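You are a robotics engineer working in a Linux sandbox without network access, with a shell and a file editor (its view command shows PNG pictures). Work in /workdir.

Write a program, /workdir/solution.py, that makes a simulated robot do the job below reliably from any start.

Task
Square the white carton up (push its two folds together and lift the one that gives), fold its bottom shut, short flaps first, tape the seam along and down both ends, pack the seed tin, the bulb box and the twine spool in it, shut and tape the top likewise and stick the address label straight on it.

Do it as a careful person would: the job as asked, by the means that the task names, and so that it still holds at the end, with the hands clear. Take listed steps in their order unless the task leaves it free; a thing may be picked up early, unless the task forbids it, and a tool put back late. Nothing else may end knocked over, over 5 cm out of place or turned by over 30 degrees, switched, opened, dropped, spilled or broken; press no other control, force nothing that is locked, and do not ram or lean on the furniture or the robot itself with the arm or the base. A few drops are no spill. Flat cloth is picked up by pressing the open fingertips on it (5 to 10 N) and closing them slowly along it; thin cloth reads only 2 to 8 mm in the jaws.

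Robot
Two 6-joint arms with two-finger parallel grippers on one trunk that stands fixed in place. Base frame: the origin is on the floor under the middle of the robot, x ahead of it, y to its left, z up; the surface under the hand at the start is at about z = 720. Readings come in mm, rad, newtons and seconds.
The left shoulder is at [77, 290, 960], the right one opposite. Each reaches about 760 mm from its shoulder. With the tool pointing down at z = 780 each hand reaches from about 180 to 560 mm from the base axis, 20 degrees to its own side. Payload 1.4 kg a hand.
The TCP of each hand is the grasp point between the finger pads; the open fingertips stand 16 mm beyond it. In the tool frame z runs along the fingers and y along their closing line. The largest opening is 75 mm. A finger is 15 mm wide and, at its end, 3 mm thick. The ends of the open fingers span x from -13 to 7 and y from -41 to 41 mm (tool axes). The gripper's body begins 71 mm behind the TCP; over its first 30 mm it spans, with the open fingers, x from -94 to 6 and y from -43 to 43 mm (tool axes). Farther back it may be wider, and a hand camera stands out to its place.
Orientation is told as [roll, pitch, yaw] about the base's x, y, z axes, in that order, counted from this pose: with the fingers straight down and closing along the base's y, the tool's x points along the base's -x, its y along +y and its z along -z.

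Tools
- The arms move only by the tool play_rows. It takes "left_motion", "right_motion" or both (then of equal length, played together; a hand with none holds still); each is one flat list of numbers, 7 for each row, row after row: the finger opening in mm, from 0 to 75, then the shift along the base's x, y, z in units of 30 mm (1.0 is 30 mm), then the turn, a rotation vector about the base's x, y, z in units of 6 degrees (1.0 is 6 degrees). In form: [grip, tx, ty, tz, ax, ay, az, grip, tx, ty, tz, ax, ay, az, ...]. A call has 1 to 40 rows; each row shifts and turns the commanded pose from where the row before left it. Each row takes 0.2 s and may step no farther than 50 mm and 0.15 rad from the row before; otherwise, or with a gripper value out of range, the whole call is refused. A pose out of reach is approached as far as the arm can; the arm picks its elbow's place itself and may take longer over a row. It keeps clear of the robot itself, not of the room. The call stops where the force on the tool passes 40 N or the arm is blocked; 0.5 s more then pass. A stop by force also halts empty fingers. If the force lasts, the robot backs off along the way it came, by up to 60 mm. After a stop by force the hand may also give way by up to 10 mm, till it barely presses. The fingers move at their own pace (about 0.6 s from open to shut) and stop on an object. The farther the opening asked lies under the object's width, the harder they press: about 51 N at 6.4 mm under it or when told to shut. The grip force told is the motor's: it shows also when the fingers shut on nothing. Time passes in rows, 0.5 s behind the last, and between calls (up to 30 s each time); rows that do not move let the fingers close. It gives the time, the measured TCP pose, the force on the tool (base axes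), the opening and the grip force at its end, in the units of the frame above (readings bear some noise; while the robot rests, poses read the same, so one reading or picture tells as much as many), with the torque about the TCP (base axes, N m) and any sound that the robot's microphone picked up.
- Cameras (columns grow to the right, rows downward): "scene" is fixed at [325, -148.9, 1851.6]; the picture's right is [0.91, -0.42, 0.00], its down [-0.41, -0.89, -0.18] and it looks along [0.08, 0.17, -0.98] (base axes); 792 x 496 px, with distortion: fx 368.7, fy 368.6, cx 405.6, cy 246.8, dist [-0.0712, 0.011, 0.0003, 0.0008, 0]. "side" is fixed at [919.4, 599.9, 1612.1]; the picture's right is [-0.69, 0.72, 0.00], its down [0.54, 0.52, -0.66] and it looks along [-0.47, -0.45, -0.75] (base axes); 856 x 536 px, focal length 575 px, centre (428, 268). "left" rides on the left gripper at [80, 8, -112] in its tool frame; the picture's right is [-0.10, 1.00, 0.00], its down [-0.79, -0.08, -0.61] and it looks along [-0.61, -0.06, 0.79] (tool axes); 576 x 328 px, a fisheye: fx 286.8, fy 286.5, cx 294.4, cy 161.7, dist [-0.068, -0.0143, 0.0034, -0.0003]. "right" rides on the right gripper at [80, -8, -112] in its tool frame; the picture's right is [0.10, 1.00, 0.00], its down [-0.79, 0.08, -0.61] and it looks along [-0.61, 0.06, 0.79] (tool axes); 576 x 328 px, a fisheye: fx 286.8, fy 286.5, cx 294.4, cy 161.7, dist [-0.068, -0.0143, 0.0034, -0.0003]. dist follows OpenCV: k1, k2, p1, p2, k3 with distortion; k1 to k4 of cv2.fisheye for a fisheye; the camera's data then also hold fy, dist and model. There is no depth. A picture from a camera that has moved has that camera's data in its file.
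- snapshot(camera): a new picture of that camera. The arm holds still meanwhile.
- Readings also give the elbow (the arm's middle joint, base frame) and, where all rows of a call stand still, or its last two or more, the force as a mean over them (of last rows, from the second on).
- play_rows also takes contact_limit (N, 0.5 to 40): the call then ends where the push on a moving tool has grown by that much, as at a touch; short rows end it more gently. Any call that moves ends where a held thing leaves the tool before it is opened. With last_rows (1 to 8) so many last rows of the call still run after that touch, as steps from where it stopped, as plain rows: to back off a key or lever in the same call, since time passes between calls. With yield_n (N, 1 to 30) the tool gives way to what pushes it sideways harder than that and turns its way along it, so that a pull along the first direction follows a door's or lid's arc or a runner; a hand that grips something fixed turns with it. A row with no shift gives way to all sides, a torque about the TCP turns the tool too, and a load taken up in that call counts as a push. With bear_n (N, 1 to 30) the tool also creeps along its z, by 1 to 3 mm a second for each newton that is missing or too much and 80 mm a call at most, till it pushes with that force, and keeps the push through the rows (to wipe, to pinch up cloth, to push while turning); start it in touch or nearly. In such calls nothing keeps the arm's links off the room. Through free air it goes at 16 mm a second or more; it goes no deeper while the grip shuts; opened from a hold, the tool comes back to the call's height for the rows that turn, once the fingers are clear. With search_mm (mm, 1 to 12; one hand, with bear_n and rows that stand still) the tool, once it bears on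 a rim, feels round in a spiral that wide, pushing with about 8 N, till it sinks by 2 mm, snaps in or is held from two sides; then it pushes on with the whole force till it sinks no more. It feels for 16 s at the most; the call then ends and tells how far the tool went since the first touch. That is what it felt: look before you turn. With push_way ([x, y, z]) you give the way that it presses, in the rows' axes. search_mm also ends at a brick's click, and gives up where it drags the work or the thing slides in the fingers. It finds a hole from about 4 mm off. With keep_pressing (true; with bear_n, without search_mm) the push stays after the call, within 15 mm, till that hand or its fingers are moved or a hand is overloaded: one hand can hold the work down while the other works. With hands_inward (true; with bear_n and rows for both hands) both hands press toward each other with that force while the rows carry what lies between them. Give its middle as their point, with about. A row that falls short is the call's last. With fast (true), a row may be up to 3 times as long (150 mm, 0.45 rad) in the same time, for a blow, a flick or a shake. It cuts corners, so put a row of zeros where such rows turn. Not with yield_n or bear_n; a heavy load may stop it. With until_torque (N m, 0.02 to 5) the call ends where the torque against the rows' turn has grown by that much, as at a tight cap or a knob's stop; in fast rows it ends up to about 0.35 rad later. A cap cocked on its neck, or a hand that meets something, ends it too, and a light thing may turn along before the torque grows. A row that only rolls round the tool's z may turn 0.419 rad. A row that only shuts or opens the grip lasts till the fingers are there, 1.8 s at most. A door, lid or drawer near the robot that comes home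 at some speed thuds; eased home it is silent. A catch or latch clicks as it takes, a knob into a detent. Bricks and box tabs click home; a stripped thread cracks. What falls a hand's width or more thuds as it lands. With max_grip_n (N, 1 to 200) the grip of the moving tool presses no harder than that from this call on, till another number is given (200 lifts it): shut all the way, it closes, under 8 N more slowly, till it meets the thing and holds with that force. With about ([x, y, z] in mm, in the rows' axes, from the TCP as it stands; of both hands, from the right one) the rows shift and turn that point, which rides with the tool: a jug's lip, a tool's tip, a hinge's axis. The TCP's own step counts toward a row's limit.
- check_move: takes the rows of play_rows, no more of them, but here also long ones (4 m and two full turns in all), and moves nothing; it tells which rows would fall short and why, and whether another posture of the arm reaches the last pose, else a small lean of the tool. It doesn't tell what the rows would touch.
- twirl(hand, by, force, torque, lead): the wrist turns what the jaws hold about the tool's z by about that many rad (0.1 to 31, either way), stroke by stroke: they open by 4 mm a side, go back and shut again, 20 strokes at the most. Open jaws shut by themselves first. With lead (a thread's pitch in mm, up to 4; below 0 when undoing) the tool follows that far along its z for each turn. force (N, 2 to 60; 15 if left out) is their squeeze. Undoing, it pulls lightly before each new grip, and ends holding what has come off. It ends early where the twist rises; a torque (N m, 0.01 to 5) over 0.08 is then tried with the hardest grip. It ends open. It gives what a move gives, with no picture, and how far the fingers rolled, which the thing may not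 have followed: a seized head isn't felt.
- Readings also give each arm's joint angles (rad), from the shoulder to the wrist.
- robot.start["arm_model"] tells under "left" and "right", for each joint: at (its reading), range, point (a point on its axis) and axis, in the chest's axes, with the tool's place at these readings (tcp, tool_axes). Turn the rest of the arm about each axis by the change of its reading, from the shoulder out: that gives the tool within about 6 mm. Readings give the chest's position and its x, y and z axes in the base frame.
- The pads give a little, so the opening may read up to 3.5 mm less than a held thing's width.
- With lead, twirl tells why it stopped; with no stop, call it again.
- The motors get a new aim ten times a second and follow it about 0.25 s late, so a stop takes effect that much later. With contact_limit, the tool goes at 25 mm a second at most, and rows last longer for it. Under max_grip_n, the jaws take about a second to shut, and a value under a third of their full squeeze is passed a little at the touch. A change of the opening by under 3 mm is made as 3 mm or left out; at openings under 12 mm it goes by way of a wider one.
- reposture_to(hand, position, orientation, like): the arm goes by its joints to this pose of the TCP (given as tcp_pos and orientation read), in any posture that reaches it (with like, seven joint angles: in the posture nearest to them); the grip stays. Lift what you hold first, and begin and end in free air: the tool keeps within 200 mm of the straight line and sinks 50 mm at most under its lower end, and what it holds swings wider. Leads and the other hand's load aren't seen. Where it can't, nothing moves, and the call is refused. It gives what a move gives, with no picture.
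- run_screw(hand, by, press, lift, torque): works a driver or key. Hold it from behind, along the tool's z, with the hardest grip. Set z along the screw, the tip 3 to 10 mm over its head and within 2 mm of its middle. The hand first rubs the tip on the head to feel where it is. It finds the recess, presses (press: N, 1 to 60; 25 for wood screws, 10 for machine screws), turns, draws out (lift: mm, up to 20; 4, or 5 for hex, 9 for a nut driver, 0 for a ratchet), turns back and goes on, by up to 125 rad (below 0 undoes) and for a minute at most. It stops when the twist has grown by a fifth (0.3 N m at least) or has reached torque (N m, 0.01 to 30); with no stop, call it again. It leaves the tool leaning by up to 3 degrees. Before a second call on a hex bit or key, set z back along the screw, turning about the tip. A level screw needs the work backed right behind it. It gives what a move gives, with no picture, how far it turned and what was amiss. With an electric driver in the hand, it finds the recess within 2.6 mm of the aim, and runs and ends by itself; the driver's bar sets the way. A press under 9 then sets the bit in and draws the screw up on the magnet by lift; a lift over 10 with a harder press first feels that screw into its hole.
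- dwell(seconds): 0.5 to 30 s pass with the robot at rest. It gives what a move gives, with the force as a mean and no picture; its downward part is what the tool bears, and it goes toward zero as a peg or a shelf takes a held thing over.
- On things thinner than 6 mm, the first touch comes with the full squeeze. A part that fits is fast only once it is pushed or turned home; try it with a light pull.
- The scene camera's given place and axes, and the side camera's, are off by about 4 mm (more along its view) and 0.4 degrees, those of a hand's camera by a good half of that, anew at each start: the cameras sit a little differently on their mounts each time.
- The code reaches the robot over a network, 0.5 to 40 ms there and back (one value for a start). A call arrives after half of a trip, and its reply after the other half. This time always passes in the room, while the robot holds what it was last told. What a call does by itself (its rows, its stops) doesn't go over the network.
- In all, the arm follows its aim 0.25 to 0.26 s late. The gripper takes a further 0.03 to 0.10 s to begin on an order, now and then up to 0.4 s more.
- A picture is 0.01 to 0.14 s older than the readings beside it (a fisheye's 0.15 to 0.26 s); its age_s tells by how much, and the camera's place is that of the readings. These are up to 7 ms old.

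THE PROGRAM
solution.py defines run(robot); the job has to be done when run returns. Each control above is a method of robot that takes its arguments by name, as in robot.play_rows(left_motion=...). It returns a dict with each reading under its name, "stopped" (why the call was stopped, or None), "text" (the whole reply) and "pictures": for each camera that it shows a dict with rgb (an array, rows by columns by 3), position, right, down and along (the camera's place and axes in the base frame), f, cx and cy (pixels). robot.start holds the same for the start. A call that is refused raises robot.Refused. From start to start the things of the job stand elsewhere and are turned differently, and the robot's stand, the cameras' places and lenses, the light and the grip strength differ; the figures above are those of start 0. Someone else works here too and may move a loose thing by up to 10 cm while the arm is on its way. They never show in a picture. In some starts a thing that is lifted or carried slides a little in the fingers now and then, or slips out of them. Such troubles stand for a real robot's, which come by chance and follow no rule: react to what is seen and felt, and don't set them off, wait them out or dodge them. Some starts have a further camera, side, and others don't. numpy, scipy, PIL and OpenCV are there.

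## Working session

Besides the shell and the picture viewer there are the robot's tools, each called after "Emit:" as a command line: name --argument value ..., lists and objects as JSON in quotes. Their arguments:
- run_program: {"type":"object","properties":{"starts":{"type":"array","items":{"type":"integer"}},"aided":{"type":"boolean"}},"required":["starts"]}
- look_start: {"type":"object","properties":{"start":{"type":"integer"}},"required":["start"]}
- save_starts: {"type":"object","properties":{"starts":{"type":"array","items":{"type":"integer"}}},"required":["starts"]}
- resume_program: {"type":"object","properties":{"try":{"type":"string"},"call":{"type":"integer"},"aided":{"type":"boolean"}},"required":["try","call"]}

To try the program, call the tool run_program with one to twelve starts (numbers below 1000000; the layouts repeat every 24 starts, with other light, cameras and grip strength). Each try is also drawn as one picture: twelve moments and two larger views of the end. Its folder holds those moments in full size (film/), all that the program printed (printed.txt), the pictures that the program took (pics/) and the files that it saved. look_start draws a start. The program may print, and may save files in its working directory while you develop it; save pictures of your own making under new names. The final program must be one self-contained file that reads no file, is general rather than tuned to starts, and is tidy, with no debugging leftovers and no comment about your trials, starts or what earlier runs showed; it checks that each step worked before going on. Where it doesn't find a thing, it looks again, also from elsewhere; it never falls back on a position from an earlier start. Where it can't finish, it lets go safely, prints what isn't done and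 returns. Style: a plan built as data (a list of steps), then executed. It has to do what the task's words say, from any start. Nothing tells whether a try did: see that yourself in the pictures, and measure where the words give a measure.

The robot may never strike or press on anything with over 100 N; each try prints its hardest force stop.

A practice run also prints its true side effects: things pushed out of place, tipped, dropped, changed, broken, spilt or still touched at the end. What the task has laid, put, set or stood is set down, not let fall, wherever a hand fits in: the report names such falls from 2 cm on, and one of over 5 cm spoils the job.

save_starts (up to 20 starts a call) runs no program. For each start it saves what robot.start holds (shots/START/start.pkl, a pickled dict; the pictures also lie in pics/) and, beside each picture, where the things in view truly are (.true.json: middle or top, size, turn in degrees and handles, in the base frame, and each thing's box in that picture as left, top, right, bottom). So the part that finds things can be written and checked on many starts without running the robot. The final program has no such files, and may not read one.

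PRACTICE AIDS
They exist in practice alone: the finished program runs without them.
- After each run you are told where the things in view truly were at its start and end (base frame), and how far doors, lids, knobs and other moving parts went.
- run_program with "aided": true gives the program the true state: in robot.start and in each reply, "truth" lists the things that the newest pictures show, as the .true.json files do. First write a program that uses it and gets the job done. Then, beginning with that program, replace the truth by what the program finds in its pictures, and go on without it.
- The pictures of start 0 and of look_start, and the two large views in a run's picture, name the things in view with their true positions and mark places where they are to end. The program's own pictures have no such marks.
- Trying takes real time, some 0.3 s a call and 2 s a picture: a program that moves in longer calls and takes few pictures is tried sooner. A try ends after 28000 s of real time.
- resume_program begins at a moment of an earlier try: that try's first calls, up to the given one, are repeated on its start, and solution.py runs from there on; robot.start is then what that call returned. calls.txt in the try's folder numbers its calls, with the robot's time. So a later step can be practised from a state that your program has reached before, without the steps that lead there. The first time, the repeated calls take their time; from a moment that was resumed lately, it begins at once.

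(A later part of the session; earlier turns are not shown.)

View /workdir/v/a.png

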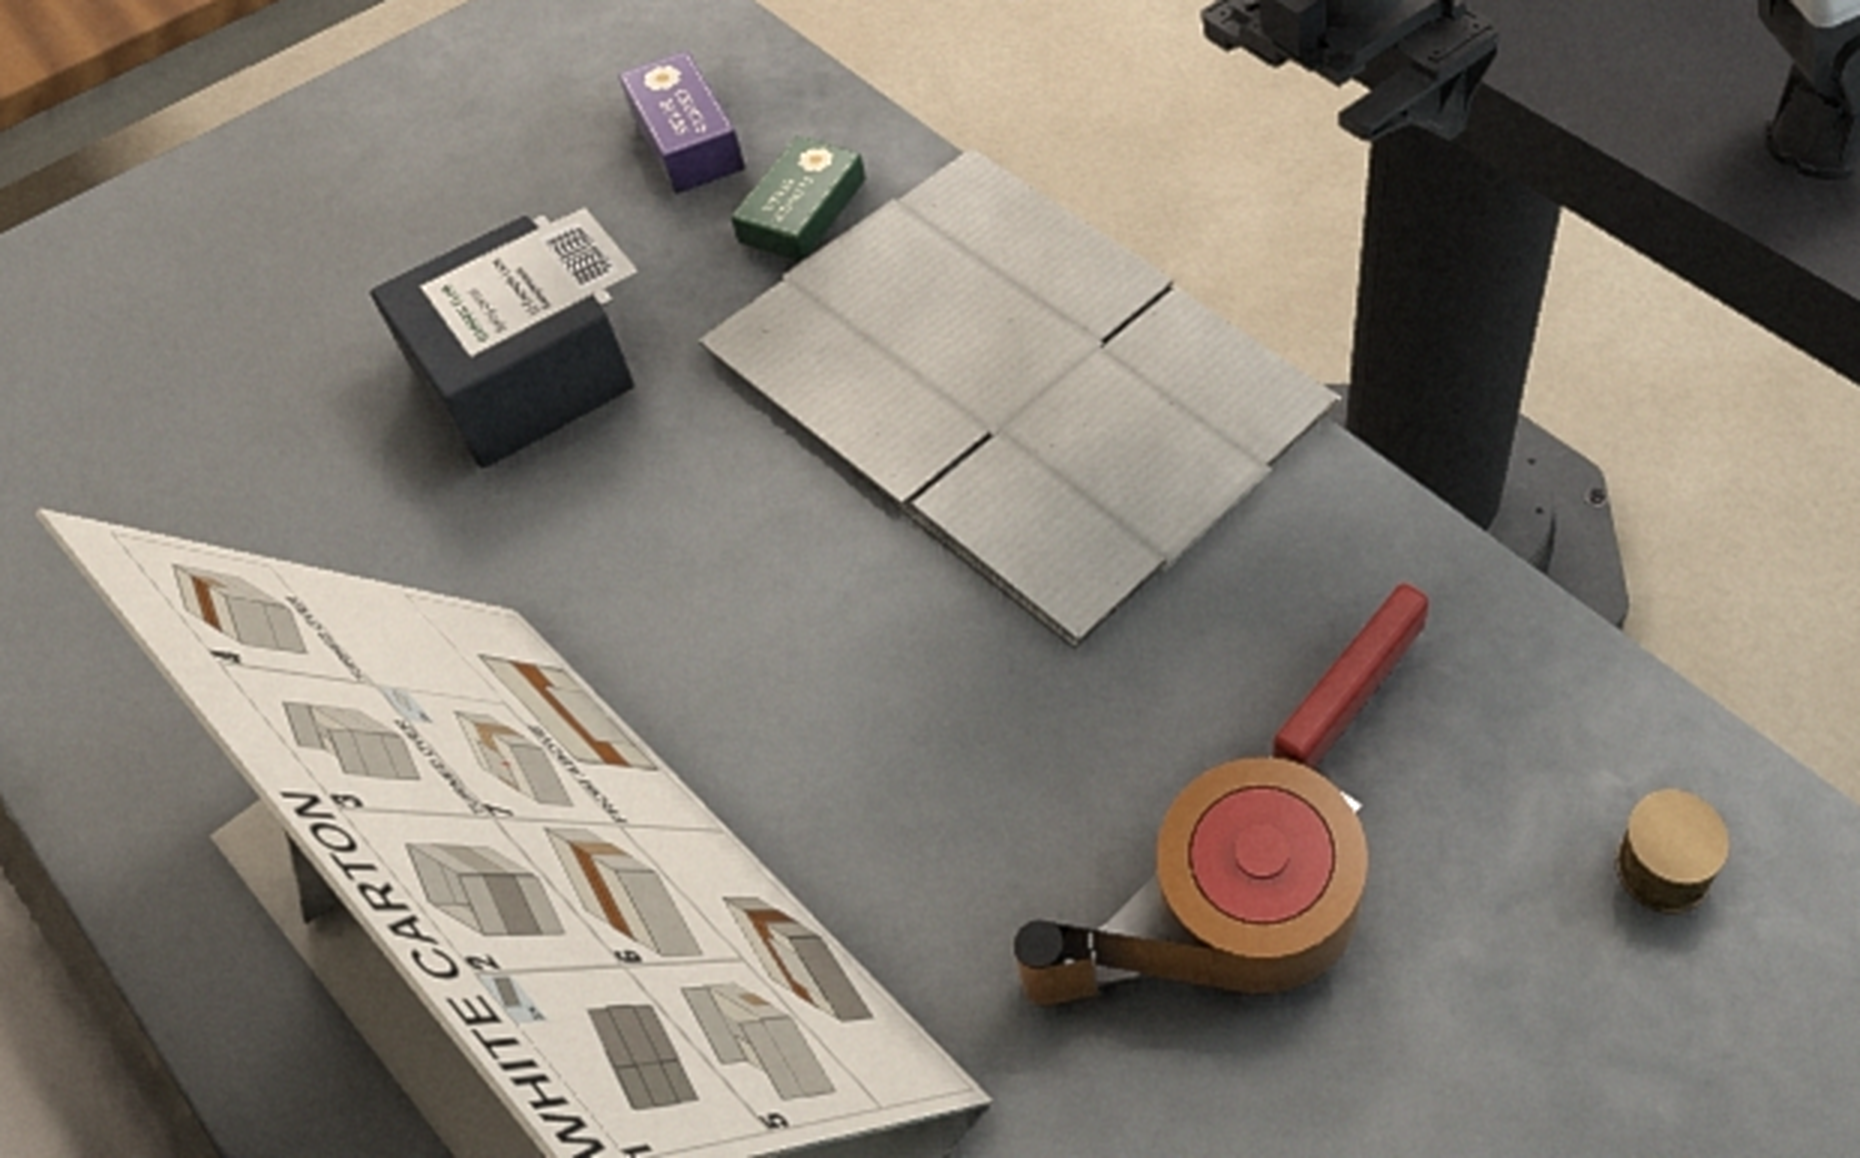

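View /workdir/v/b.png

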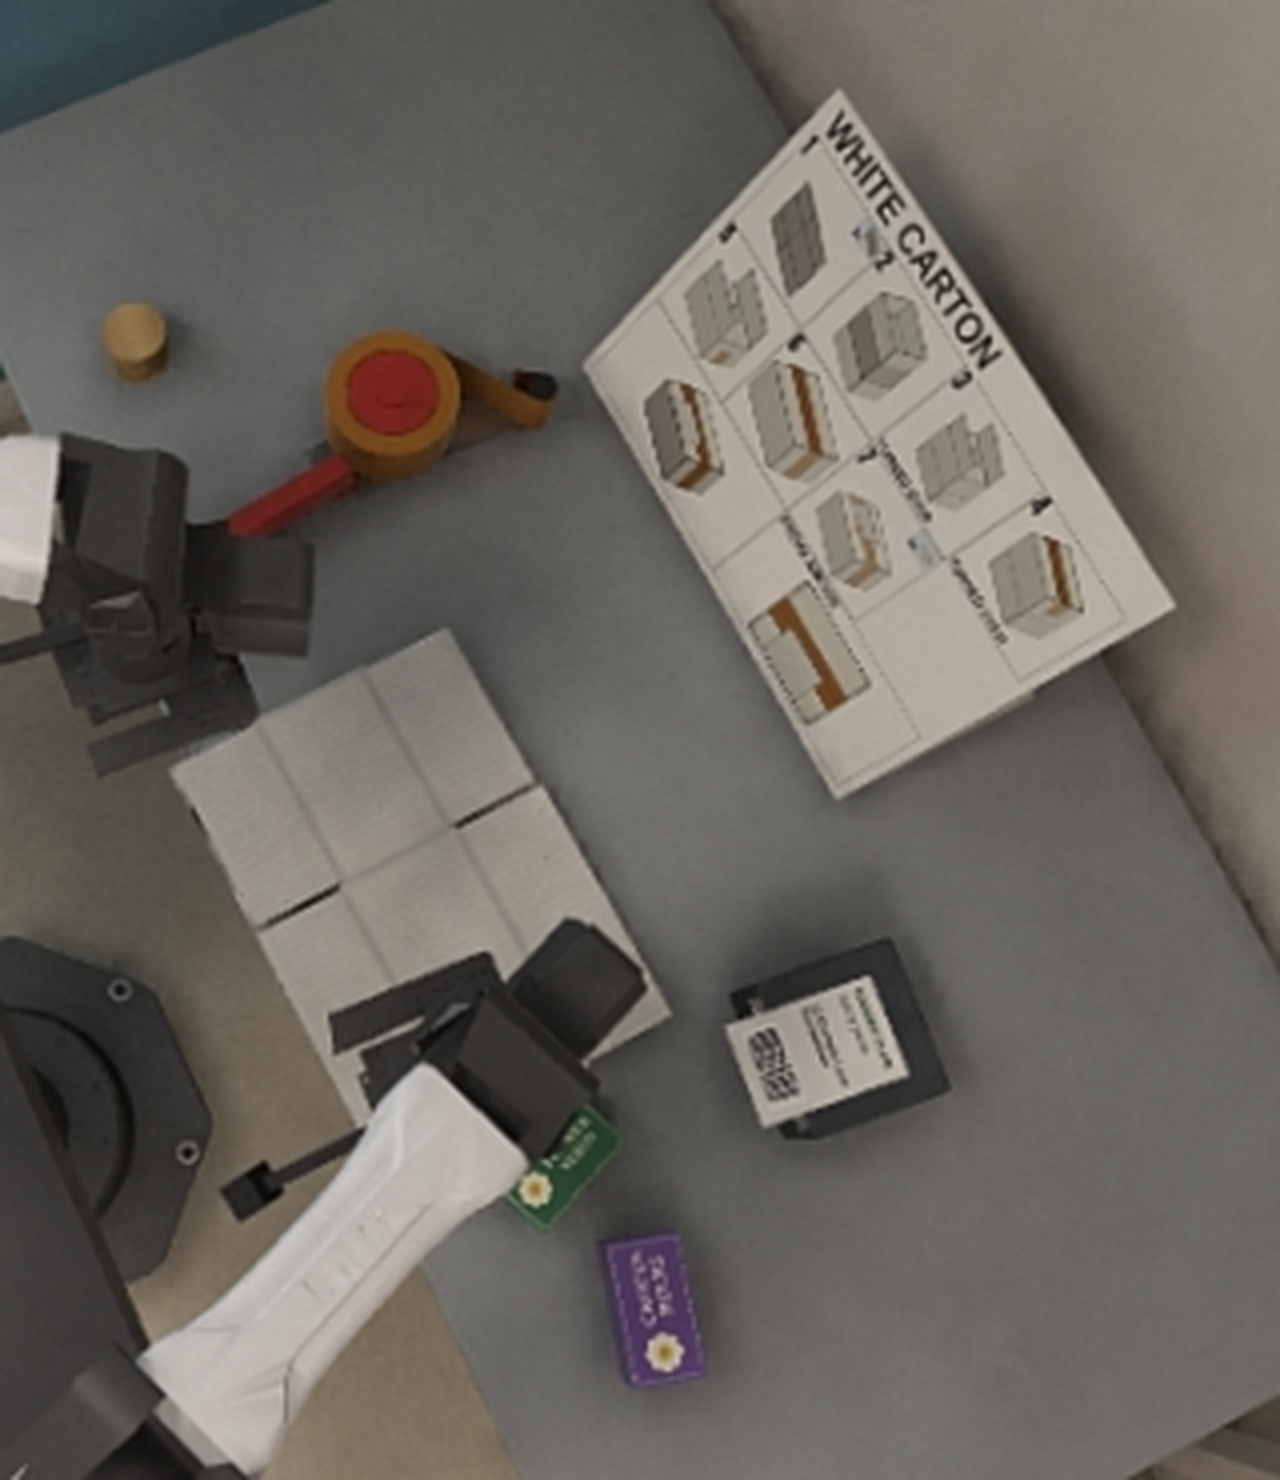

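```bash
cd /workdir; mkdir -p dev; cat > dev/cam.py <<'EOF'
import numpy as np, cv2, json, pickle
from PIL import Image
def project(p, P):
    P=np.asarray(P,float); d=P-np.asarray(p['position'])
    x=d@np.asarray(p['right']); y=d@np.asarray(p['down']); z=d@np.asarray(p['along'])
    k=p.get('dist'); f=p['f']; fy=p.get('fy',f)
    if p.get('model')=='fisheye':
        r=np.hypot(x,y); th=np.arctan2(r,z); t2=th*th
        s=th*(1+t2*(k[0]+t2*(k[1]+t2*(k[2]+t2*k[3]))))/np.maximum(r,1e-9)
        u,v=x*s,y*s
        u=np.where(th>1.45,1e3,u)
    else:
        z=np.maximum(z,1e-3)
        u,v=x/z,y/z
        if k is not None:
            r2=u*u+v*v; g=1+r2*(k[0]+r2*(k[1]+r2*k[4]))
            u,v=u*g+2*k[2]*u*v+k[3]*(r2+2*u*u), v*g+k[2]*(r2+2*v*v)+2*k[3]*u*v
    return np.stack([u*f+p['cx'],v*fy+p['cy']],-1)
def ortho(p,z=725,xr=(150,1000),yr=(-750,750),s=2.0):
    xs=np.arange(xr[1],xr[0],-s); ys=np.arange(yr[1],yr[0],-s)
    X,Y=np.meshgrid(xs,ys,indexing='ij')
    uv=project(p,np.stack([X,Y,np.full_like(X,z)],-1)).astype(np.float32)
    return cv2.remap(p['rgb'],uv[...,0],uv[...,1],cv2.INTER_CUBIC)
def load(path):
    p=json.load(open(path.replace('.png','.json'))); p['rgb']=np.array(Image.open(path).convert('RGB')); return p
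def start(s): return pickle.load(open(f'/workdir/shots/{s}/start.pkl','rb'))
def truth(s):
    T={}
    import glob
    for f in glob.glob(f'/workdir/shots/{s}/pics/000_*.true.json'):
        for t in json.load(open(f))['things']: T[t['name']]=t
    return T
EOF
python3 -c "
import sys; sys.path.insert(0,'dev')
from cam import *
ims=[]
for s in range(24):
    o=ortho(start(s)['pictures']['scene'],s=3.0).copy(); cv2.putText(o,str(s),(5,25),0,0.9,(255,255,0),2); ims.append(o)
Image.fromarray(np.vstack([np.hstack(ims[i:i+4]) for i in range(0,24,4)])).save('v/a.png')
"
```

```text
(no output)
```

View /workdir/v/a.png

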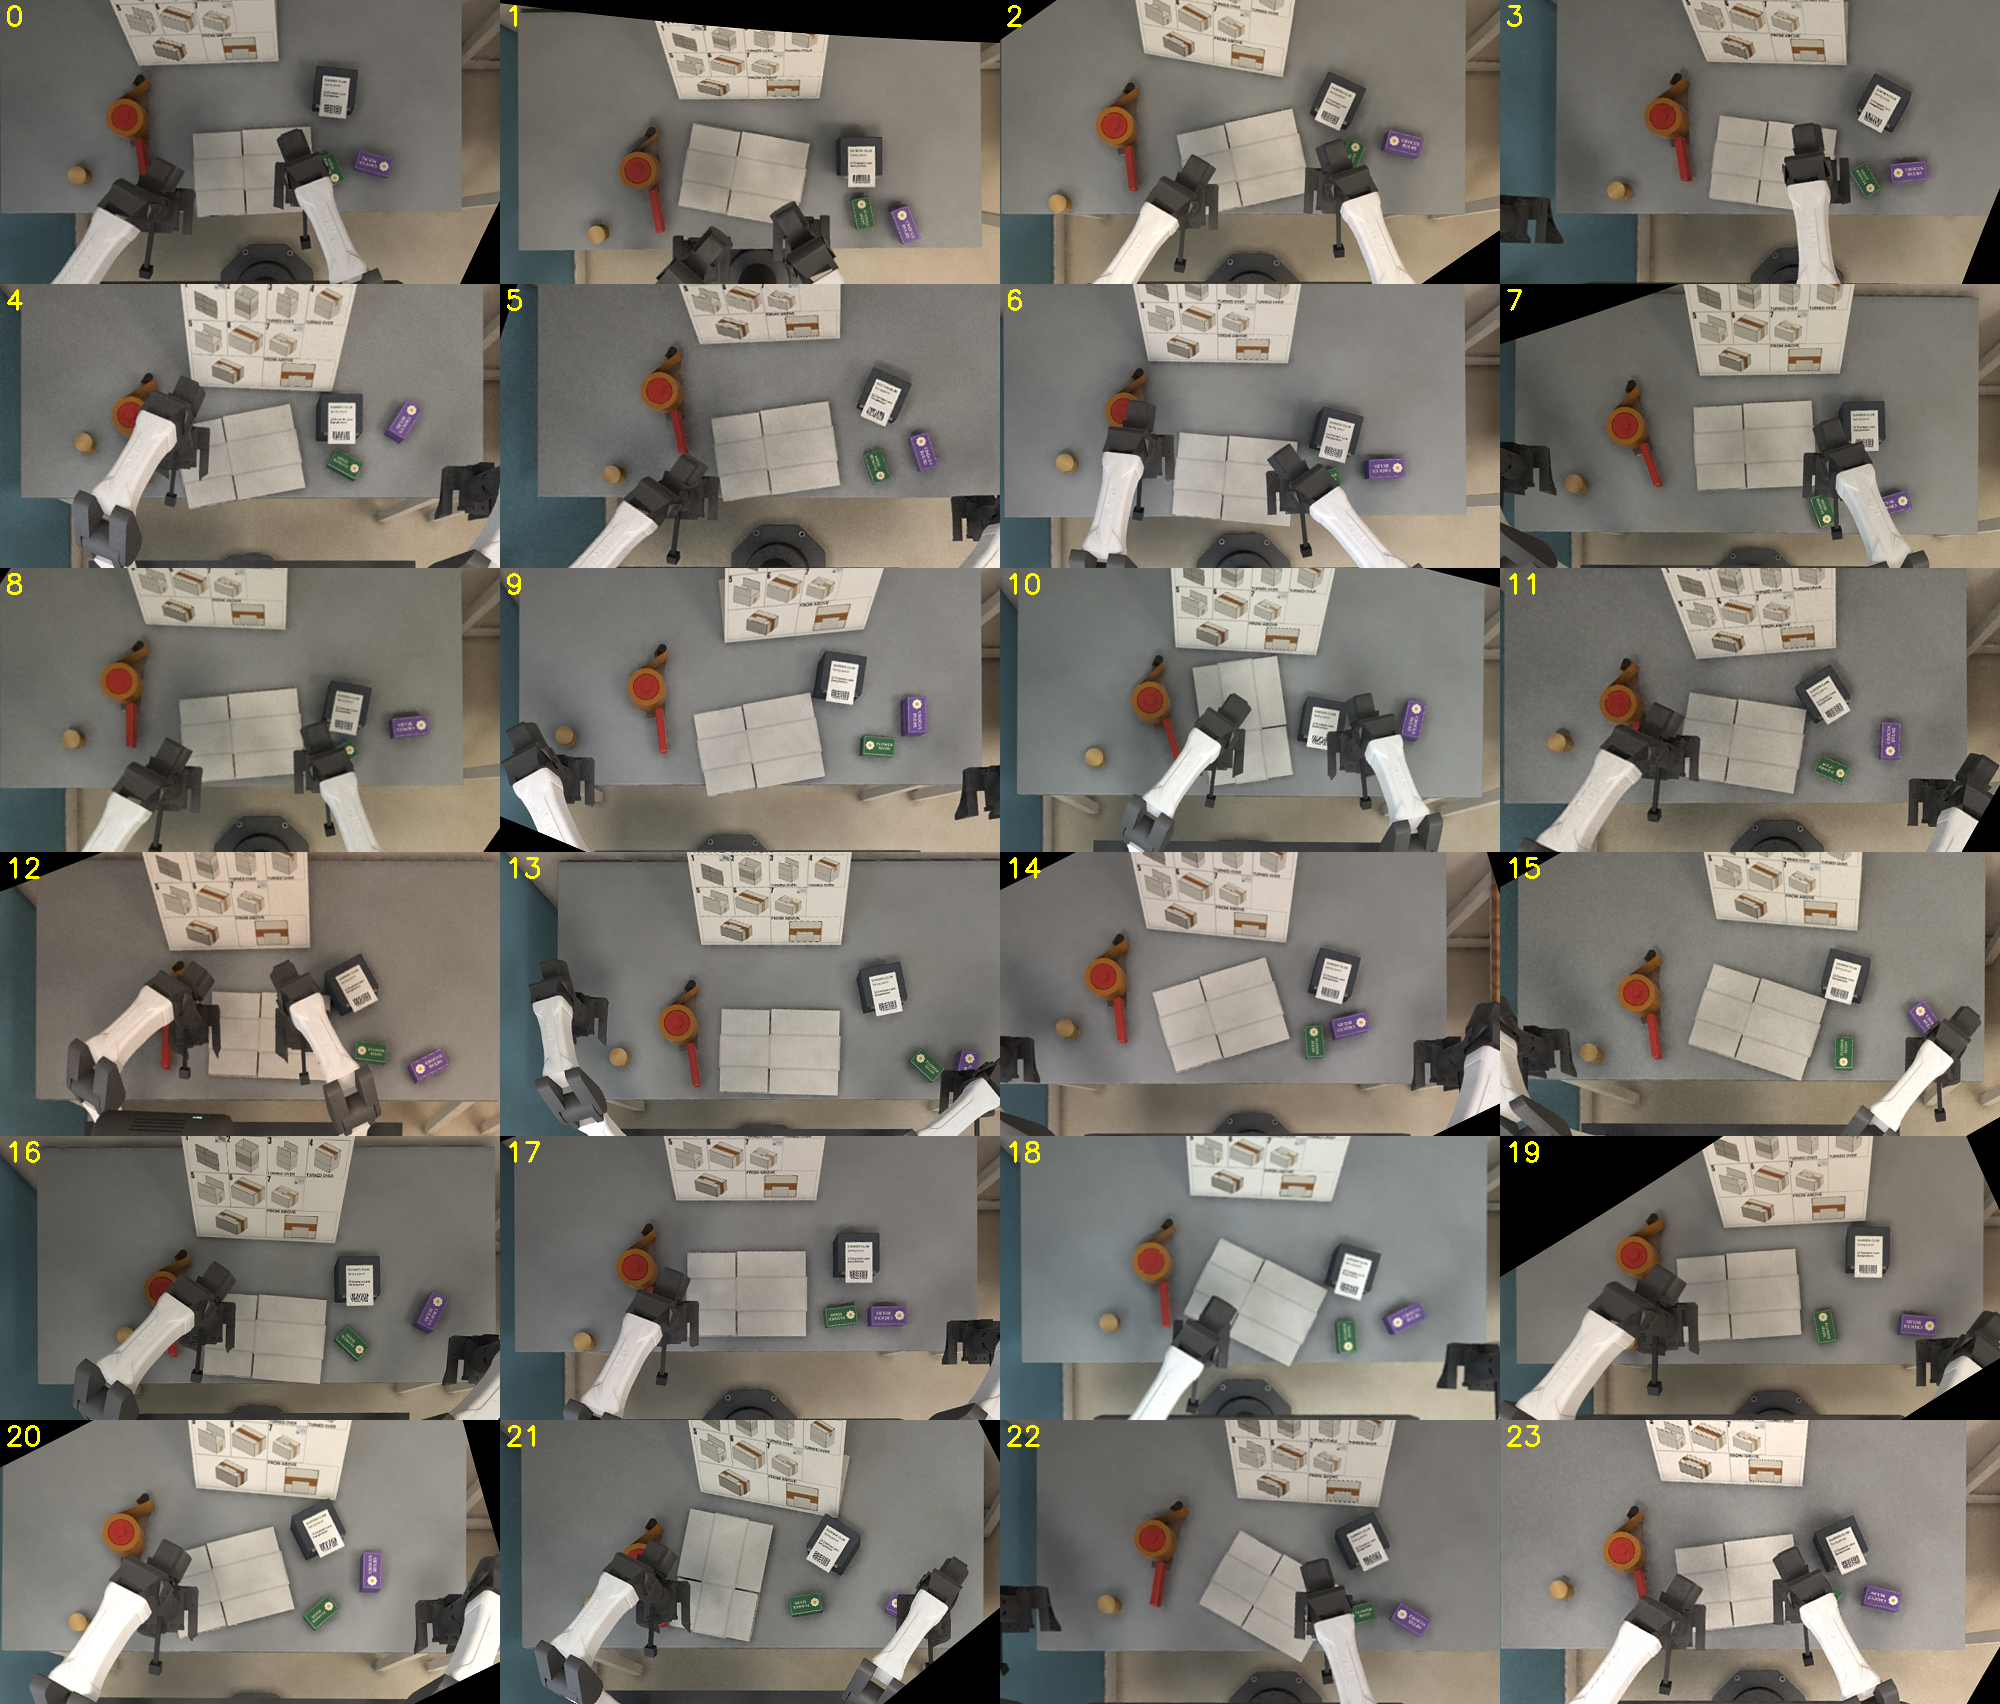

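```bash
cd /workdir; cat > dev/kin0.py <<'EOF'
import sys; sys.path.insert(0,'/workdir/dev')
from cam import *
from scipy.spatial.transform import Rotation as Rot
np.set_printoptions(precision=2,suppress=True,linewidth=150)
def fk(m,q):
    R=np.eye(3); t=np.zeros(3); pts=[];axs=[]
    for i in range(7):
        a=np.array(m['axis'][i]); p=np.array(m['point'][i])
        pts.append(R@p+t); axs.append(R@a)
        if np.linalg.norm(a)<.5: continue
        Ri=Rot.from_rotvec(a/np.linalg.norm(a)*(q[i]-m['at'][i])).as_matrix()
        t=R@(p-Ri@p)+t; R=R@Ri
    return R@np.array(m['tcp'])+t, R@np.array(m['tool_axes']).T, np.array(pts), np.array(axs)
for s in (0,5):
  for h in ('left','right'):
    m=start(s)['arm_model'][h]
    p,R,pts,axs=fk(m,[0,0,0,np.pi/2,0,np.pi/2,0])
    print(h,p);print(R);print(np.hstack([pts,axs]))
EOF
python3 dev/kin0.py
```

```text
left [565.32 300.09 279.94]
[[ 0. -0.  1.]
 [ 0.  1.  0.]
 [-1. -0. -0.]]
[[ 60.   300.   -40.9    0.     0.    -1.  ]
 [ 80.02 299.94   0.    -0.     1.     0.  ]
 [ 80.02 299.94   0.     0.     0.     0.  ]
 [ 80.03 299.99 263.99  -0.     1.     0.  ]
 [325.05 299.99 323.98  -0.     1.     0.  ]
 [399.06 300.05 363.47   0.    -0.     1.  ]
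 [434.38 300.1  323.95  -1.    -0.     0.  ]]
right [ 565.31 -300.    280.02]
[[ 0.  0.  1.]
 [ 0.  1. -0.]
 [-1.  0.  0.]]
[[  60.   -300.    -40.9     0.      0.      1.  ]
 [  80.02 -299.95    0.      0.      1.      0.  ]
 [  80.02 -299.95    0.      0.      0.      0.  ]
 [  79.96 -299.98  263.99    0.      1.      0.  ]
 [ 324.98 -300.02  324.      0.      1.      0.  ]
 [ 398.94 -300.03  363.51    0.      0.     -1.  ]
 [ 434.29 -300.07  324.      1.     -0.      0.  ]]
left [565.24 300.08 280.06]
[[ 0.  0.  1.]
 [ 0.  1. -0.]
 [-1.  0.  0.]]
[[ 60.   300.   -40.9    0.     0.    -1.  ]
 [ 80.   300.01  -0.    -0.     1.     0.  ]
 [ 80.   300.01  -0.     0.     0.     0.  ]
 [ 80.03 299.96 264.05  -0.     1.     0.  ]
 [324.99 299.96 323.97  -0.     1.     0.  ]
 [398.99 300.05 363.5   -0.     0.     1.  ]
 [434.31 300.02 324.06  -1.     0.    -0.  ]]
right [ 565.3  -300.11  280.01]
[[ 0.  0.  1.]
 [-0.  1. -0.]
 [-1. -0.  0.]]
[[  60.   -300.    -40.9     0.      0.      1.  ]
 [  80.03 -300.02   -0.      0.      1.      0.  ]
 [  80.03 -300.02   -0.      0.      0.      0.  ]
 [  79.99 -299.99  263.95    0.      1.      0.  ]
 [ 325.01 -299.98  324.      0.      1.      0.  ]
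 [ 398.93 -299.97  363.48    0.      0.     -1.  ]
 [ 434.25 -300.03  323.94    1.     -0.      0.  ]]
```

```bash
cd /workdir; cat > dev/kin.py <<'EOF'
import numpy as np
from scipy.spatial.transform import Rotation as Rot
SIDE = {"left": 1.0, "right": -1.0}
LO = np.array([-2.583, -1.536, 0.035, -1.536, 0.035, -2.059])
HI = np.array([3.019, 2.059, 3.054, 1.536, 3.107, 2.059])
DOWN = np.diag([-1.0, 1.0, -1.0])
def rx(a): a=np.radians(a); c,s=np.cos(a),np.sin(a); return np.array([[1,0,0],[0,c,-s],[0,s,c]])
def ry(a): a=np.radians(a); c,s=np.cos(a),np.sin(a); return np.array([[c,0,s],[0,1,0],[-s,0,c]])
def rz(a): a=np.radians(a); c,s=np.cos(a),np.sin(a); return np.array([[c,-s,0],[s,c,0],[0,0,1]])
def unit(v): v=np.asarray(v,float); return v/np.linalg.norm(v)
def axes(z,x):
    z=unit(z); x=np.asarray(x,float); x=unit(x-z*(x@z)); return np.stack([x,np.cross(z,x),z],1)
T0=np.array([[0,0,1.],[0,1,0],[-1,0,0]])
def fk(hand,q):
    s=SIDE[hand]; d=np.degrees(q)
    R=rz(-s*d[0]); sh=np.array([60,300*s,960.])+R@[20,0,0]
    R=R@ry(d[1]); el=sh+R@[0,0,264]
    R=R@ry(d[2]-90); w4=el+R@[245,0,60]
    R=R@ry(d[3]); w5=w4+R@[74,0,0]
    R=R@rz(s*(d[4]-90))@rx(-s*d[5]); p=w5+R@[166.3,0,-44]
    return p,R@T0,(sh,el,w4,w5)
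def ik(hand,p,R):
    """joint angles and margin (rad; negative if out of range)"""
    s=SIDE[hand]
    w5=np.asarray(p)-166.3*R[:,2]-44*R[:,0]-[60,300*s,960]
    yaw=np.arctan2(w5[1],w5[0]); B=rz(np.degrees(yaw))
    z=B.T@R[:,2]; pitch=np.arctan2(-z[2],z[0]); b=np.arcsin(np.clip(z[1],-1,1))
    if pitch<-2.0: pitch+=2*np.pi
    u=np.hypot(w5[0],w5[1])-20-74*np.cos(pitch); v=w5[2]+74*np.sin(pitch)
    r=np.hypot(u,v); l1,l2=264,np.hypot(245,60); off=np.arctan2(60,245)
    c=(r*r-l1*l1-l2*l2)/(2*l1*l2); e=np.arccos(np.clip(c,-1,1))
    q2=np.arctan2(u,v)-np.arctan2(l2*np.sin(e),l1+l2*np.cos(e)); q3=e+off
    q4=pitch+np.pi/2-q2-q3
    M=(B@ry(np.degrees(pitch))@rz(np.degrees(b))).T@R@T0.T
    roll=np.arctan2(M[2,1],M[1,1])
    q=np.array([-s*yaw,q2,q3,q4,np.pi/2+s*b,-s*roll])
    m=min((q-LO).min(),(HI-q).min(),(l1+l2-r)/100)
    return q,m
EOF
cat > solution.py <<'EOF'
import sys; sys.path.insert(0,'/workdir/dev')
import numpy as np, time, os, json
EOF
cat dev/kin.py >> solution.py
cat >> solution.py <<'EOF'
np.set_printoptions(precision=2,suppress=True,linewidth=170)
def run(robot):
    print(os.getcwd(), [k for k in dir(robot) if not k.startswith('_')])
    print(robot.start.keys())
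    print(json.dumps(robot.start.get('truth'))[:600])
    st={'r':robot.start}
    def pose(h):
        r=st['r']; return np.array(r[h+'_tcp_pos']), Rot.from_euler('xyz',r[h+'_orientation']).as_matrix()@DOWN
    cmd={h:pose(h) for h in SIDE}
    def go(h,p,R,g=75):
        p=np.array(p,float); p0,R0=cmd[h]
        w=Rot.from_matrix(R@R0.T).as_rotvec()
        n=int(max(np.linalg.norm(p-p0)/35,np.linalg.norm(w)/0.12))+1
        row=[g,*((p-p0)/n/30),*(np.degrees(w)/n/6)]
        t=time.time()
        r=robot.play_rows(**{h+'_motion':[float(v) for v in row]*n}); st['r']=r; cmd[h]=(p,R)
        pp,RR=pose(h); q=np.delete(r[h+'_joint angles'],2)
        print(h,n,'err',pp-p,np.degrees(Rot.from_matrix(RR@R.T).as_rotvec()),'F',r[h+'_ft_force'],r['stopped'],'t',r['time_s'],round(time.time()-t,2),'ik',ik(h,p,R)[1].round(2),'dq',np.degrees(q-ik(h,p,R)[0]),'fk',fk(h,q)[0]-pp,list(r['pictures']))
        return r
    def snap(*cs):
        for c in cs:
            t=time.time(); r=robot.snapshot(camera=c); print('snap',c,r['time_s'],round(time.time()-t,2))
        return r
    r=go('left',[640,340,860],DOWN@np.eye(3))
    print(r['text'],r.keys())
    snap('left','side')
    go('left',[700,340,850],ry(-20)@DOWN)
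    snap('left')
    go('right',[600,-250,870],DOWN)
    snap('right')
    go('right',[720,60,900],ry(-80)@DOWN)
    r=snap('right','side','scene')
    print(r['text'],r.keys())
    go('left',[500,400,950],ry(-20)@DOWN)
    go('right',[680,200,800],rz(70)@ry(-70)@DOWN)
    snap('right','side')
    go('right',[500,-100,950],ry(-90)@DOWN)
    go('left',[500,250,950],ry(-90)@DOWN,0)
    snap('scene','side','left')
    go('right',[500,-100,950],rx(90)@ry(-90)@DOWN)
    go('left',[500,250,950],rx(-90)@ry(-90)@DOWN,0)
    snap('scene','side','left','right')
EOF
```

```text
(no output)
```

```bash
cd /workdir; python3 -c "
import sys; sys.path.insert(0,'dev')
from kin import *
np.set_printoptions(precision=2,suppress=True)
print(fk('left',np.array([0.515, 0.209, 1.614, 1.297, 1.587, 0.497]))[:2])
for h,p,R in [('left',[306.3, 139.5, 973.4],DOWN),('right',[365.8, -149.6, 934.6],DOWN),('left',[640,340,860],DOWN),('left',[700,340,850],ry(-20)@DOWN),('right',[600,-250,870],DOWN),('right',[720,60,900],ry(-80)@DOWN),('right',[680,200,800],rz(70)@ry(-70)@DOWN),('right',[500,-100,950],ry(-90)@DOWN)]: print(h,p,ik(h,p,R))
for z in (740,800,850,900,950):
  for t in (0,15,30,45,60,90):
    ok=[x for x in range(100,900,5) if ik('left',[x,300,z],ry(-t)@DOWN)[1]>0.05]
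    ok2=[x for x in range(100,900,5) if ik('left',[x,0,z],ry(-t)@DOWN)[1]>0.05]
    print(z,t,ok[:1],ok[-1:],ok2[:1],ok2[-1:])
"
```

```text
(array([306.45, 139.52, 973.82]), array([[-1.  ,  0.02,  0.03],
       [ 0.02,  1.  ,  0.  ],
       [-0.03,  0.  , -1.  ]]))
left [306.3, 139.5, 973.4] (array([0.51, 0.23, 1.6 , 1.32, 1.57, 0.51]), np.float64(0.2192821563026861))
right [365.8, -149.6, 934.6] (array([0.41, 0.43, 1.48, 1.23, 1.57, 0.41]), np.float64(0.3054093686957946))
left [640, 340, 860] (array([-0.06,  1.34,  0.24,  1.56,  1.57, -0.06]), np.float64(-1.0508833821989538))
left [700, 340, 850] (array([-0.06,  1.35,  0.24,  1.2 ,  1.55, -0.06]), np.float64(-0.7881483031802372))
right [600, -250, 870] (array([0.09, 1.31, 0.24, 1.59, 1.57, 0.09]), np.float64(-0.6950795838785894))
right [720, 60, 900] (array([0.62, 1.52, 0.24, 0.03, 2.18, 0.12]), np.float64(-0.11435073936547155))
right [680, 200, 800] (array([ 0.57,  1.62,  0.24,  0.14,  0.97, -0.25]), np.float64(-0.7679532152330535))
right [500, -100, 950] (array([ 0.63,  0.4 ,  2.38, -1.22,  2.2 ,  0.  ]), np.float64(0.320338973271705))
740 0 [135] [545] [100] [450]
740 15 [195] [610] [100] [515]
740 30 [260] [670] [100] [580]
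740 45 [315] [725] [100] [640]
740 60 [405] [770] [115] [685]
740 90 [660] [800] [540] [715]
800 0 [100] [540] [100] [445]
800 15 [155] [600] [100] [505]
800 30 [230] [665] [100] [575]
800 45 [310] [725] [100] [635]
800 60 [365] [775] [115] [690]
800 90 [635] [815] [505] [735]
850 0 [100] [530] [100] [430]
850 15 [100] [590] [100] [495]
850 30 [135] [655] [100] [560]
850 45 [255] [720] [100] [630]
850 60 [355] [775] [115] [690]
850 90 [605] [825] [450] [745]
900 0 [100] [505] [100] [405]
900 15 [100] [575] [100] [475]
900 30 [110] [640] [100] [545]
900 45 [180] [710] [100] [615]
900 60 [245] [765] [115] [680]
900 90 [545] [830] [325] [750]
950 0 [105] [465] [100] [350]
950 15 [105] [550] [100] [445]
950 30 [110] [620] [100] [515]
950 45 [150] [690] [100] [595]
950 60 [225] [755] [115] [665]
950 90 [415] [830] [255] [750]
```

```bash
cd /workdir; python3 - <<'EOF'
s=open('solution.py').read()
i=s.index("    r=go('left',[640")
s=s[:i]+'''    r=go('left',[520,330,850],DOWN@np.eye(3))
    print(r['text'],r.keys())
    snap('left','side')
    go('left',[660,320,820],ry(-32)@DOWN)
    snap('left')
    go('right',[600,-250,840],ry(-20)@DOWN)
    snap('right')
    go('right',[680,-30,880],rz(15)@ry(-58)@DOWN)
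    r=snap('right','side','scene')
    print(r['text'],r.keys())
    go('left',[500,400,950],ry(-20)@DOWN)
    go('right',[600,120,790],rz(50)@ry(-60)@DOWN)
    snap('right','side')
    go('right',[600,-100,950],ry(-90)@DOWN)
    go('left',[600,250,950],ry(-90)@DOWN,0)
    snap('scene','side','left')
    go('right',[560,-150,1300],ry(-90)@DOWN)
    go('left',[560,150,1300],rx(-90)@ry(-90)@DOWN,0)
    snap('scene','side')
    go('right',[560,-150,1300],rx(90)@ry(-90)@DOWN)
    go('left',[560,150,1300],ry(-90)@DOWN,0)
    snap('scene','side')
    go('right',[560,-150,1300],ry(-90)@DOWN,0)
    go('left',[600,300,1300],rx(45)@ry(-90)@DOWN,40)
    snap('scene','side')
'''
open('solution.py','w').write(s)
EOF
```

```text
(no output)
```

Emit:
run_program --starts '[0]' --aided true

```text
start 0: the program crashed; ended at 2 s after 2 calls; force stops 0; side effects: none; picture: runs/003_start0/film.png
truly, at the start (base frame, mm): white carton middle [476.0, 57.0, 722.0], turned -87.0 degrees; seed tin middle [485.0, -249.0, 734.0], turned 23.0 degrees; white carton inside top [432.0, 54.0, 798.0], turned -87.0 degrees; bulb box middle [499.0, -374.0, 740.0], turned 75.0 degrees; twine spool middle [468.0, 494.0, 740.0], turned 86.0 degrees; address label middle [682.0, -255.0, 795.0], turned -96.0 degrees; white carton back bottom flap middle [395.0, -98.0, 731.0], turned to 0.0 degrees (shut 90.0, open 0.0); white carton back wall middle [484.0, -93.0, 731.0], turned to 178.0 degrees (shut 90.0, open 0.0); white carton left bottom flap middle [390.0, 82.0, 728.0], turned to 0.0 degrees (shut 90.0, open 0.0); white carton front bottom flap middle [388.0, 52.0, 722.0], turned to 0.0 degrees (shut 90.0, open 0.0); white carton back top flap middle [572.0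, -89.0, 731.0], turned to 0.0 degrees (shut 90.0, open 0.0); white carton left wall middle [475.0, 87.0, 728.0], turned to 2.0 degrees (shut 90.0, open 0.0); white carton left top flap middle [560.0, 91.0, 728.0], turned to 0.0 degrees (shut 90.0, open 0.0); white carton front top flap middle [565.0, 61.0, 722.0], turned to 0.0 degrees (shut 90.0, open 0.0); label feeder middle [708.0, -258.0, 757.0], turned -96.0 degrees; red tape gun middle [597.0, 334.0, 749.0], turned 7.0 degrees
truly, at the end (base frame, mm): white carton middle [476.0, 57.0, 722.0], turned -87.0 degrees; seed tin middle [485.0, -249.0, 734.0], turned 23.0 degrees; white carton inside top [432.0, 54.0, 798.0], turned -87.0 degrees; bulb box middle [499.0, -374.0, 740.0], turned 75.0 degrees; twine spool middle [468.0, 494.0, 740.0], turned 86.0 degrees; address label middle [682.0, -255.0, 795.0], turned -96.0 degrees; red tape gun middle [597.0, 334.0, 749.0], turned 7.0 degrees; white carton back bottom flap middle [395.0, -98.0, 731.0], turned to 0.0 degrees (shut 90.0, open 0.0); white carton back wall middle [484.0, -93.0, 731.0], turned to 178.0 degrees (shut 90.0, open 0.0); white carton left top flap middle [560.0, 91.0, 728.0], turned to 0.0 degrees (shut 90.0, open 0.0); white carton left wall middle [475.0, 87.0, 728.0], turned to 2.0 degrees (shut 90.0, open 0.0); white carton front bottom flap middle [388.0, 52.0, 722.0], turned to 0.0 degrees (shut 90.0, open 0.0); white carton back top flap middle [572.0, -89.0, 731.0], turned to 0.0 degrees (shut 90.0, open 0.0); white carton front top flap middle [565.0, 61.0, 722.0], turned to 0.0 degrees (shut 90.0, open 0.0); white carton left bottom flap middle [390.0, 82.0, 728.0], turned to 0.0 degrees (shut 90.0, open 0.0); label feeder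 middle [708.0, -258.0, 757.0], turned -96.0 degrees
truly, parts that move: white carton back bottom flap turns from 90 (shut) to 0 (open) degrees: 0 at the start, 0 to 0 on the way, 0 at the end; white carton back wall turns from 90 (shut) to 0 (open) degrees: 178 at the start, 178 to 178 on the way, 178 at the end; white carton left bottom flap turns from 90 (shut) to 0 (open) degrees: 0 at the start, 0 to 0 on the way, 0 at the end; white carton front bottom flap turns from 90 (shut) to 0 (open) degrees: 0 at the start, 0 to 0 on the way, 0 at the end; white carton back top flap turns from 90 (shut) to 0 (open) degrees: 0 at the start, 0 to 0 on the way, 0 at the end; white carton left wall turns from 90 (shut) to 0 (open) degrees: 2 at the start, 2 to 2 on the way, 2 at the end; white carton left top flap turns from 90 (shut) to 0 (open) degrees: 0 at the start, 0 to 0 on the way, 0 at the end; white carton front top flap turns from 90 (shut) to 0 (open) degrees: 0 at the start, 0 to 0 on the way, 0 at the end
"white carton", "centre": [476.0, 57.0, 722.0], "size": [210.0, 101.0, 4.0], "yaw": -87.0, "tilt": 0, "foot_top_z": [720.0, 723.0]}, {"name": "seed tin", "centre": [485.0, -249.0, 734.0], "size": [95.0, 56.0, 28.0], "yaw": 23.0, "tilt": 0, "foot_top_z": [720.0, 748.0]}, {"name": "white carton inside", "top": [432.0, 54.0, 798.0], "size": [198.0, 138.0], "yaw": -87.0}, {"name": "bulb box", "centre": [499.0, -374.0, 740.0], "size": [105.0, 55.0, 40.0], "yaw": 75.0, "tilt": 0, "foot_top_z": [720.0, 760.0]}, {"name": "twine spool", "centre": [468.0, 494.0, 740.0], "size": [52.0, 52.0, 40
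left 9 err [11.2  3.4  4.9] [ 1.36 -3.6   1.24] F [-8.8, 0.1, -1.7] None t 2.4 1.46 ik 0.14 dq [ 0.03 -1.83  1.74 -3.61  1.1   1.23] fk [ 0.09 -0.69  0.62] []
time_s: 2.4
left_tcp_pos: [531.2, 333.4, 854.9]
left_orientation: [0.023, -0.063, 0.021]
left_ft_force: [-8.8, 0.1, -1.7]
left_ft_torque: [0.05, -0.05, 0.05]
left_width: 74.9
left_grip_force: 0.0
left_joint angles: [-0.059, 1.047, 0.0, 0.74, 1.29, 1.59, -0.038]
left_elbow: [308.0, 315.1, 1092.0]
right_tcp_pos: [366.1, -149.6, 934.6]
right_orientation: [0.015, -0.01, 0.012]
right_ft_force: [-0.7, 0.2, 0.6]
right_ft_torque: [0.02, 0.04, -0.01]
right_width: 74.9
right_grip_force: 0.0
right_joint angles: [0.403, 0.417, 0.0, 1.497, 1.213, 1.56, 0.391]
right_elbow: [177.0, -250.0, 1201.0]
left joints allow a turn about the tool's z of: [1.92, -2.094]
chest position: [0.1, -0.1, 960.1]
chest axes: [[1.0, 0.0, 0.0], [0.0, 1.0, 0.0], [0.0, 0.0, 1.0]] dict_keys(['stopped', 'text', 'time_s', 'left_tcp_pos', 'left_orientation', 'left_ft_force', 'left_ft_torque', 'left_width', 'left_grip_force', 'left_joint angles', 'left_elbow', 'right_tcp_pos', 'right_orientation', 'right_ft_force', 'right_ft_torque', 'right_width', 'right_grip_force', 'right_joint angles', 'right_elbow', "left joints allow a turn about the tool's z of", 'chest position', 'chest axes', 'truth', 'pictures'])
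Traceback (most recent call last):
  File "solution.py", line 66, in run
    snap('left','side')
    ~~~~^^^^^^^^^^^^^^^
  File "solution.py", line 62, in snap
    t=time.time(); r=robot.snapshot(camera=c); print('snap',c,r['time_s'],round(time.time()-t,2))
                                                              ~^^^^^^^^^^
KeyError: 'time_s'
```

```bash
cd /workdir; sed -i "s/print('snap',c,r\['time_s'\],/print('snap',c,list(r),/; s/print(r\['text'\],r.keys())/pass/; s/print(json.dumps.*/pass/" solution.py; ls -R runs/003_start0 | head -40; cat runs/003_start0/calls.txt | cut -c1-300; head -c 600 runs/003_start0/printed.txt
```

```text
runs/003_start0:
calls.txt
film
film.png
pics
printed.txt
solution.py

runs/003_start0/film:
00_0s.png
01_0s.png
02_0s.png
03_0s.png
04_0s.png
05_0s.png
06_2s.png
07_2s.png
08_2s.png
09_2s.png
10_2s.png
11_2s.png

runs/003_start0/pics:
000_left.json
000_left.png
000_right.json
000_right.png
000_scene.json
000_scene.png
000_side.json
000_side.png
002_left.json
002_left.png
1 2.4 s play_rows
2 2.4 s snapshot
/workdir/runs/003_start0 ['Refused', 'start']
dict_keys(['stopped', 'text', 'time_s', 'left_tcp_pos', 'left_orientation', 'left_ft_force', 'left_ft_torque', 'left_width', 'left_grip_force', 'left_joint angles', 'left_elbow', 'right_tcp_pos', 'right_orientation', 'right_ft_force', 'right_ft_torque', 'right_width', 'right_grip_force', 'right_joint angles', 'right_elbow', 'chest position', 'chest axes', 'truth', 'pictures', 'arm_model'])
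[{"name": "white carton", "centre": [476.0, 57.0, 722.0], "size": [210.0, 101.0, 4.0], "yaw": -87.0, "tilt": 0, "foot_top_z": [720.0, 723.0]}, {"name": "seed tin
```

Emit:
run_program --starts '[0]' --aided true

```text
start 0: the program ran to its end; ended at 35 s after 32 calls; force stops 0; side effects: none; picture: runs/004_start0/film.png
truly, at the start (base frame, mm): white carton middle [476.0, 57.0, 722.0], turned -87.0 degrees; seed tin middle [485.0, -249.0, 734.0], turned 23.0 degrees; white carton inside top [432.0, 54.0, 798.0], turned -87.0 degrees; bulb box middle [499.0, -374.0, 740.0], turned 75.0 degrees; twine spool middle [468.0, 494.0, 740.0], turned 86.0 degrees; address label middle [682.0, -255.0, 795.0], turned -96.0 degrees; white carton back bottom flap middle [395.0, -98.0, 731.0], turned to 0.0 degrees (shut 90.0, open 0.0); white carton back wall middle [484.0, -93.0, 731.0], turned to 178.0 degrees (shut 90.0, open 0.0); white carton left bottom flap middle [390.0, 82.0, 728.0], turned to 0.0 degrees (shut 90.0, open 0.0); white carton front bottom flap middle [388.0, 52.0, 722.0], turned to 0.0 degrees (shut 90.0, open 0.0); white carton back top flap middle [572.0, -89.0, 731.0], turned to 0.0 degrees (shut 90.0, open 0.0); white carton left wall middle [475.0, 87.0, 728.0], turned to 2.0 degrees (shut 90.0, open 0.0); white carton left top flap middle [560.0, 91.0, 728.0], turned to 0.0 degrees (shut 90.0, open 0.0); white carton front top flap middle [565.0, 61.0, 722.0], turned to 0.0 degrees (shut 90.0, open 0.0); label feeder middle [708.0, -258.0, 757.0], turned -96.0 degrees; red tape gun middle [597.0, 334.0, 749.0], turned 7.0 degrees
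truly, at the end (base frame, mm): white carton middle [476.0, 57.0, 722.0], turned -87.0 degrees; seed tin middle [485.0, -249.0, 734.0], turned 23.0 degrees; white carton inside top [432.0, 54.0, 798.0], turned -87.0 degrees; bulb box middle [499.0, -374.0, 740.0], turned 75.0 degrees; twine spool middle [468.0, 494.0, 740.0], turned 86.0 degrees; address label middle [682.0, -255.0, 795.0], turned -96.0 degrees
truly, parts that move: white carton back bottom flap turns from 90 (shut) to 0 (open) degrees: 0 at the start, 0 to 0 on the way, 0 at the end; white carton back wall turns from 90 (shut) to 0 (open) degrees: 178 at the start, 178 to 178 on the way, 178 at the end; white carton left bottom flap turns from 90 (shut) to 0 (open) degrees: 0 at the start, 0 to 0 on the way, 0 at the end; white carton front bottom flap turns from 90 (shut) to 0 (open) degrees: 0 at the start, 0 to 0 on the way, 0 at the end; white carton back top flap turns from 90 (shut) to 0 (open) degrees: 0 at the start, 0 to 0 on the way, 0 at the end; white carton left wall turns from 90 (shut) to 0 (open) degrees: 2 at the start, 2 to 2 on the way, 2 at the end; white carton left top flap turns from 90 (shut) to 0 (open) degrees: 0 at the start, 0 to 0 on the way, 0 at the end; white carton front top flap turns from 90 (shut) to 0 (open) degrees: 0 at the start, 0 to 0 on the way, 0 at the end
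', 'taken', 'truth', 'pictures'] 0.51
snap side ['stopped', 'text', 'taken', 'truth', 'pictures'] 0.51
snap scene ['stopped', 'text', 'taken', 'truth', 'pictures'] 0.49
left 7 err [11.   2.8 -5.8] [ 1.03 -1.3   1.42] F [6.7, 1.2, 1.8] None t 9.9 1.16 ik 0.52 dq [ 0.36  1.29 -0.38 -2.46  1.3   1.37] fk [ 0.12 -0.37 -0.28] []
right 6 err [-4.6 -9.7 -3.9] [-1.11  2.39 -2.05] F [-8.0, -5.2, 1.7] None t 11.6 1.0 ik 0.34 dq [-0.15 -1.4   2.05  1.59  1.32  1.41] fk [-0.35  0.63  0.02] []
snap right ['stopped', 'text', 'taken', 'truth', 'pictures'] 0.5
snap side ['stopped', 'text', 'taken', 'truth', 'pictures'] 0.44
right 9 err [  0.7   7.6 -18.9] [-2.26  2.57  1.89] F [5.0, 2.9, -2.8] None t 13.9 1.65 ik 0.5 dq [ 0.26  1.85 -1.05  2.07 -1.67 -0.92] fk [-0.1  -0.1   0.27] []
left 11 err [-2.1 -1.  -1.8] [ 0.5   2.23 -1.32] F [0.3, -0.7, 2.6] None t 16.7 1.86 ik 0.39 dq [-0.34 -1.52 -0.15  3.97 -1.71 -0.29] fk [-0.09 -0.18  0.1 ] []
snap scene ['stopped', 'text', 'taken', 'truth', 'pictures'] 0.57
snap side ['stopped', 'text', 'taken', 'truth', 'pictures'] 0.47
snap left ['stopped', 'text', 'taken', 'truth', 'pictures'] 0.47
right 11 err [-5.1 -0.5 20.8] [ 1.14 -4.43 -0.63] F [-3.7, -1.0, -2.4] None t 19.4 1.66 ik 0.46 dq [ 0.6  -1.49  1.45 -4.93  1.07 -0.92] fk [-0.05  0.31  0.26] []
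left 14 err [ 3.5 -0.9 -7.9] [ 1.49 -0.42 -0.68] F [-1.2, 0.9, -2.9] None t 22.8 2.03 ik 0.49 dq [-0.43  0.19  1.82 -2.51 -1.22 -1.71] fk [-0.09  0.16  0.23] []
snap scene ['stopped', 'text', 'taken', 'truth', 'pictures'] 0.75
snap side ['stopped', 'text', 'taken', 'truth', 'pictures'] 0.43
right 14 err [  8.3   5.2 -16.3] [-2.97  2.35 -0.47] F [5.6, 2.1, 4.4] None t 26.2 2.18 ik 0.49 dq [ 0.6   1.91 -1.1   1.61  1.07 -2.22] fk [-0.03 -0.15  0.18] []
left 14 err [-4.7  1.1  5.9] [-2.92 -1.3  -0.69] F [-5.5, 2.5, -5.9] None t 29.5 2.14 ik 0.46 dq [-0.43 -1.78  2.02 -1.72 -1.1   2.29] fk [-0.15  0.28  0.62] []
snap scene ['stopped', 'text', 'taken', 'truth', 'pictures'] 0.74
snap side ['stopped', 'text', 'taken', 'truth', 'pictures'] 0.45
right 14 err [-1.8 -1.7  6.3] [ 2.66 -1.19  0.63] F [-5.1, -3.8, -5.7] None t 32.8 2.08 ik 0.46 dq [-0.6  -1.09  0.93 -1.26 -1.22  2.12] fk [-0.6  -0.08  0.96] []
left 7 err [-11.2   5.2  10.1] [-2.38 -0.78  1.47] F [-0.6, 0.3, 0.8] None t 34.7 1.17 ik 0.51 dq [-0.23 -1.65 -0.1   1.07  1.27  2.31] fk [-0.1   0.22 -0.25] []
snap scene ['stopped', 'text', 'taken', 'truth', 'pictures'] 0.77
snap side ['stopped', 'text', 'taken', 'truth', 'pictures'] 0.45
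```

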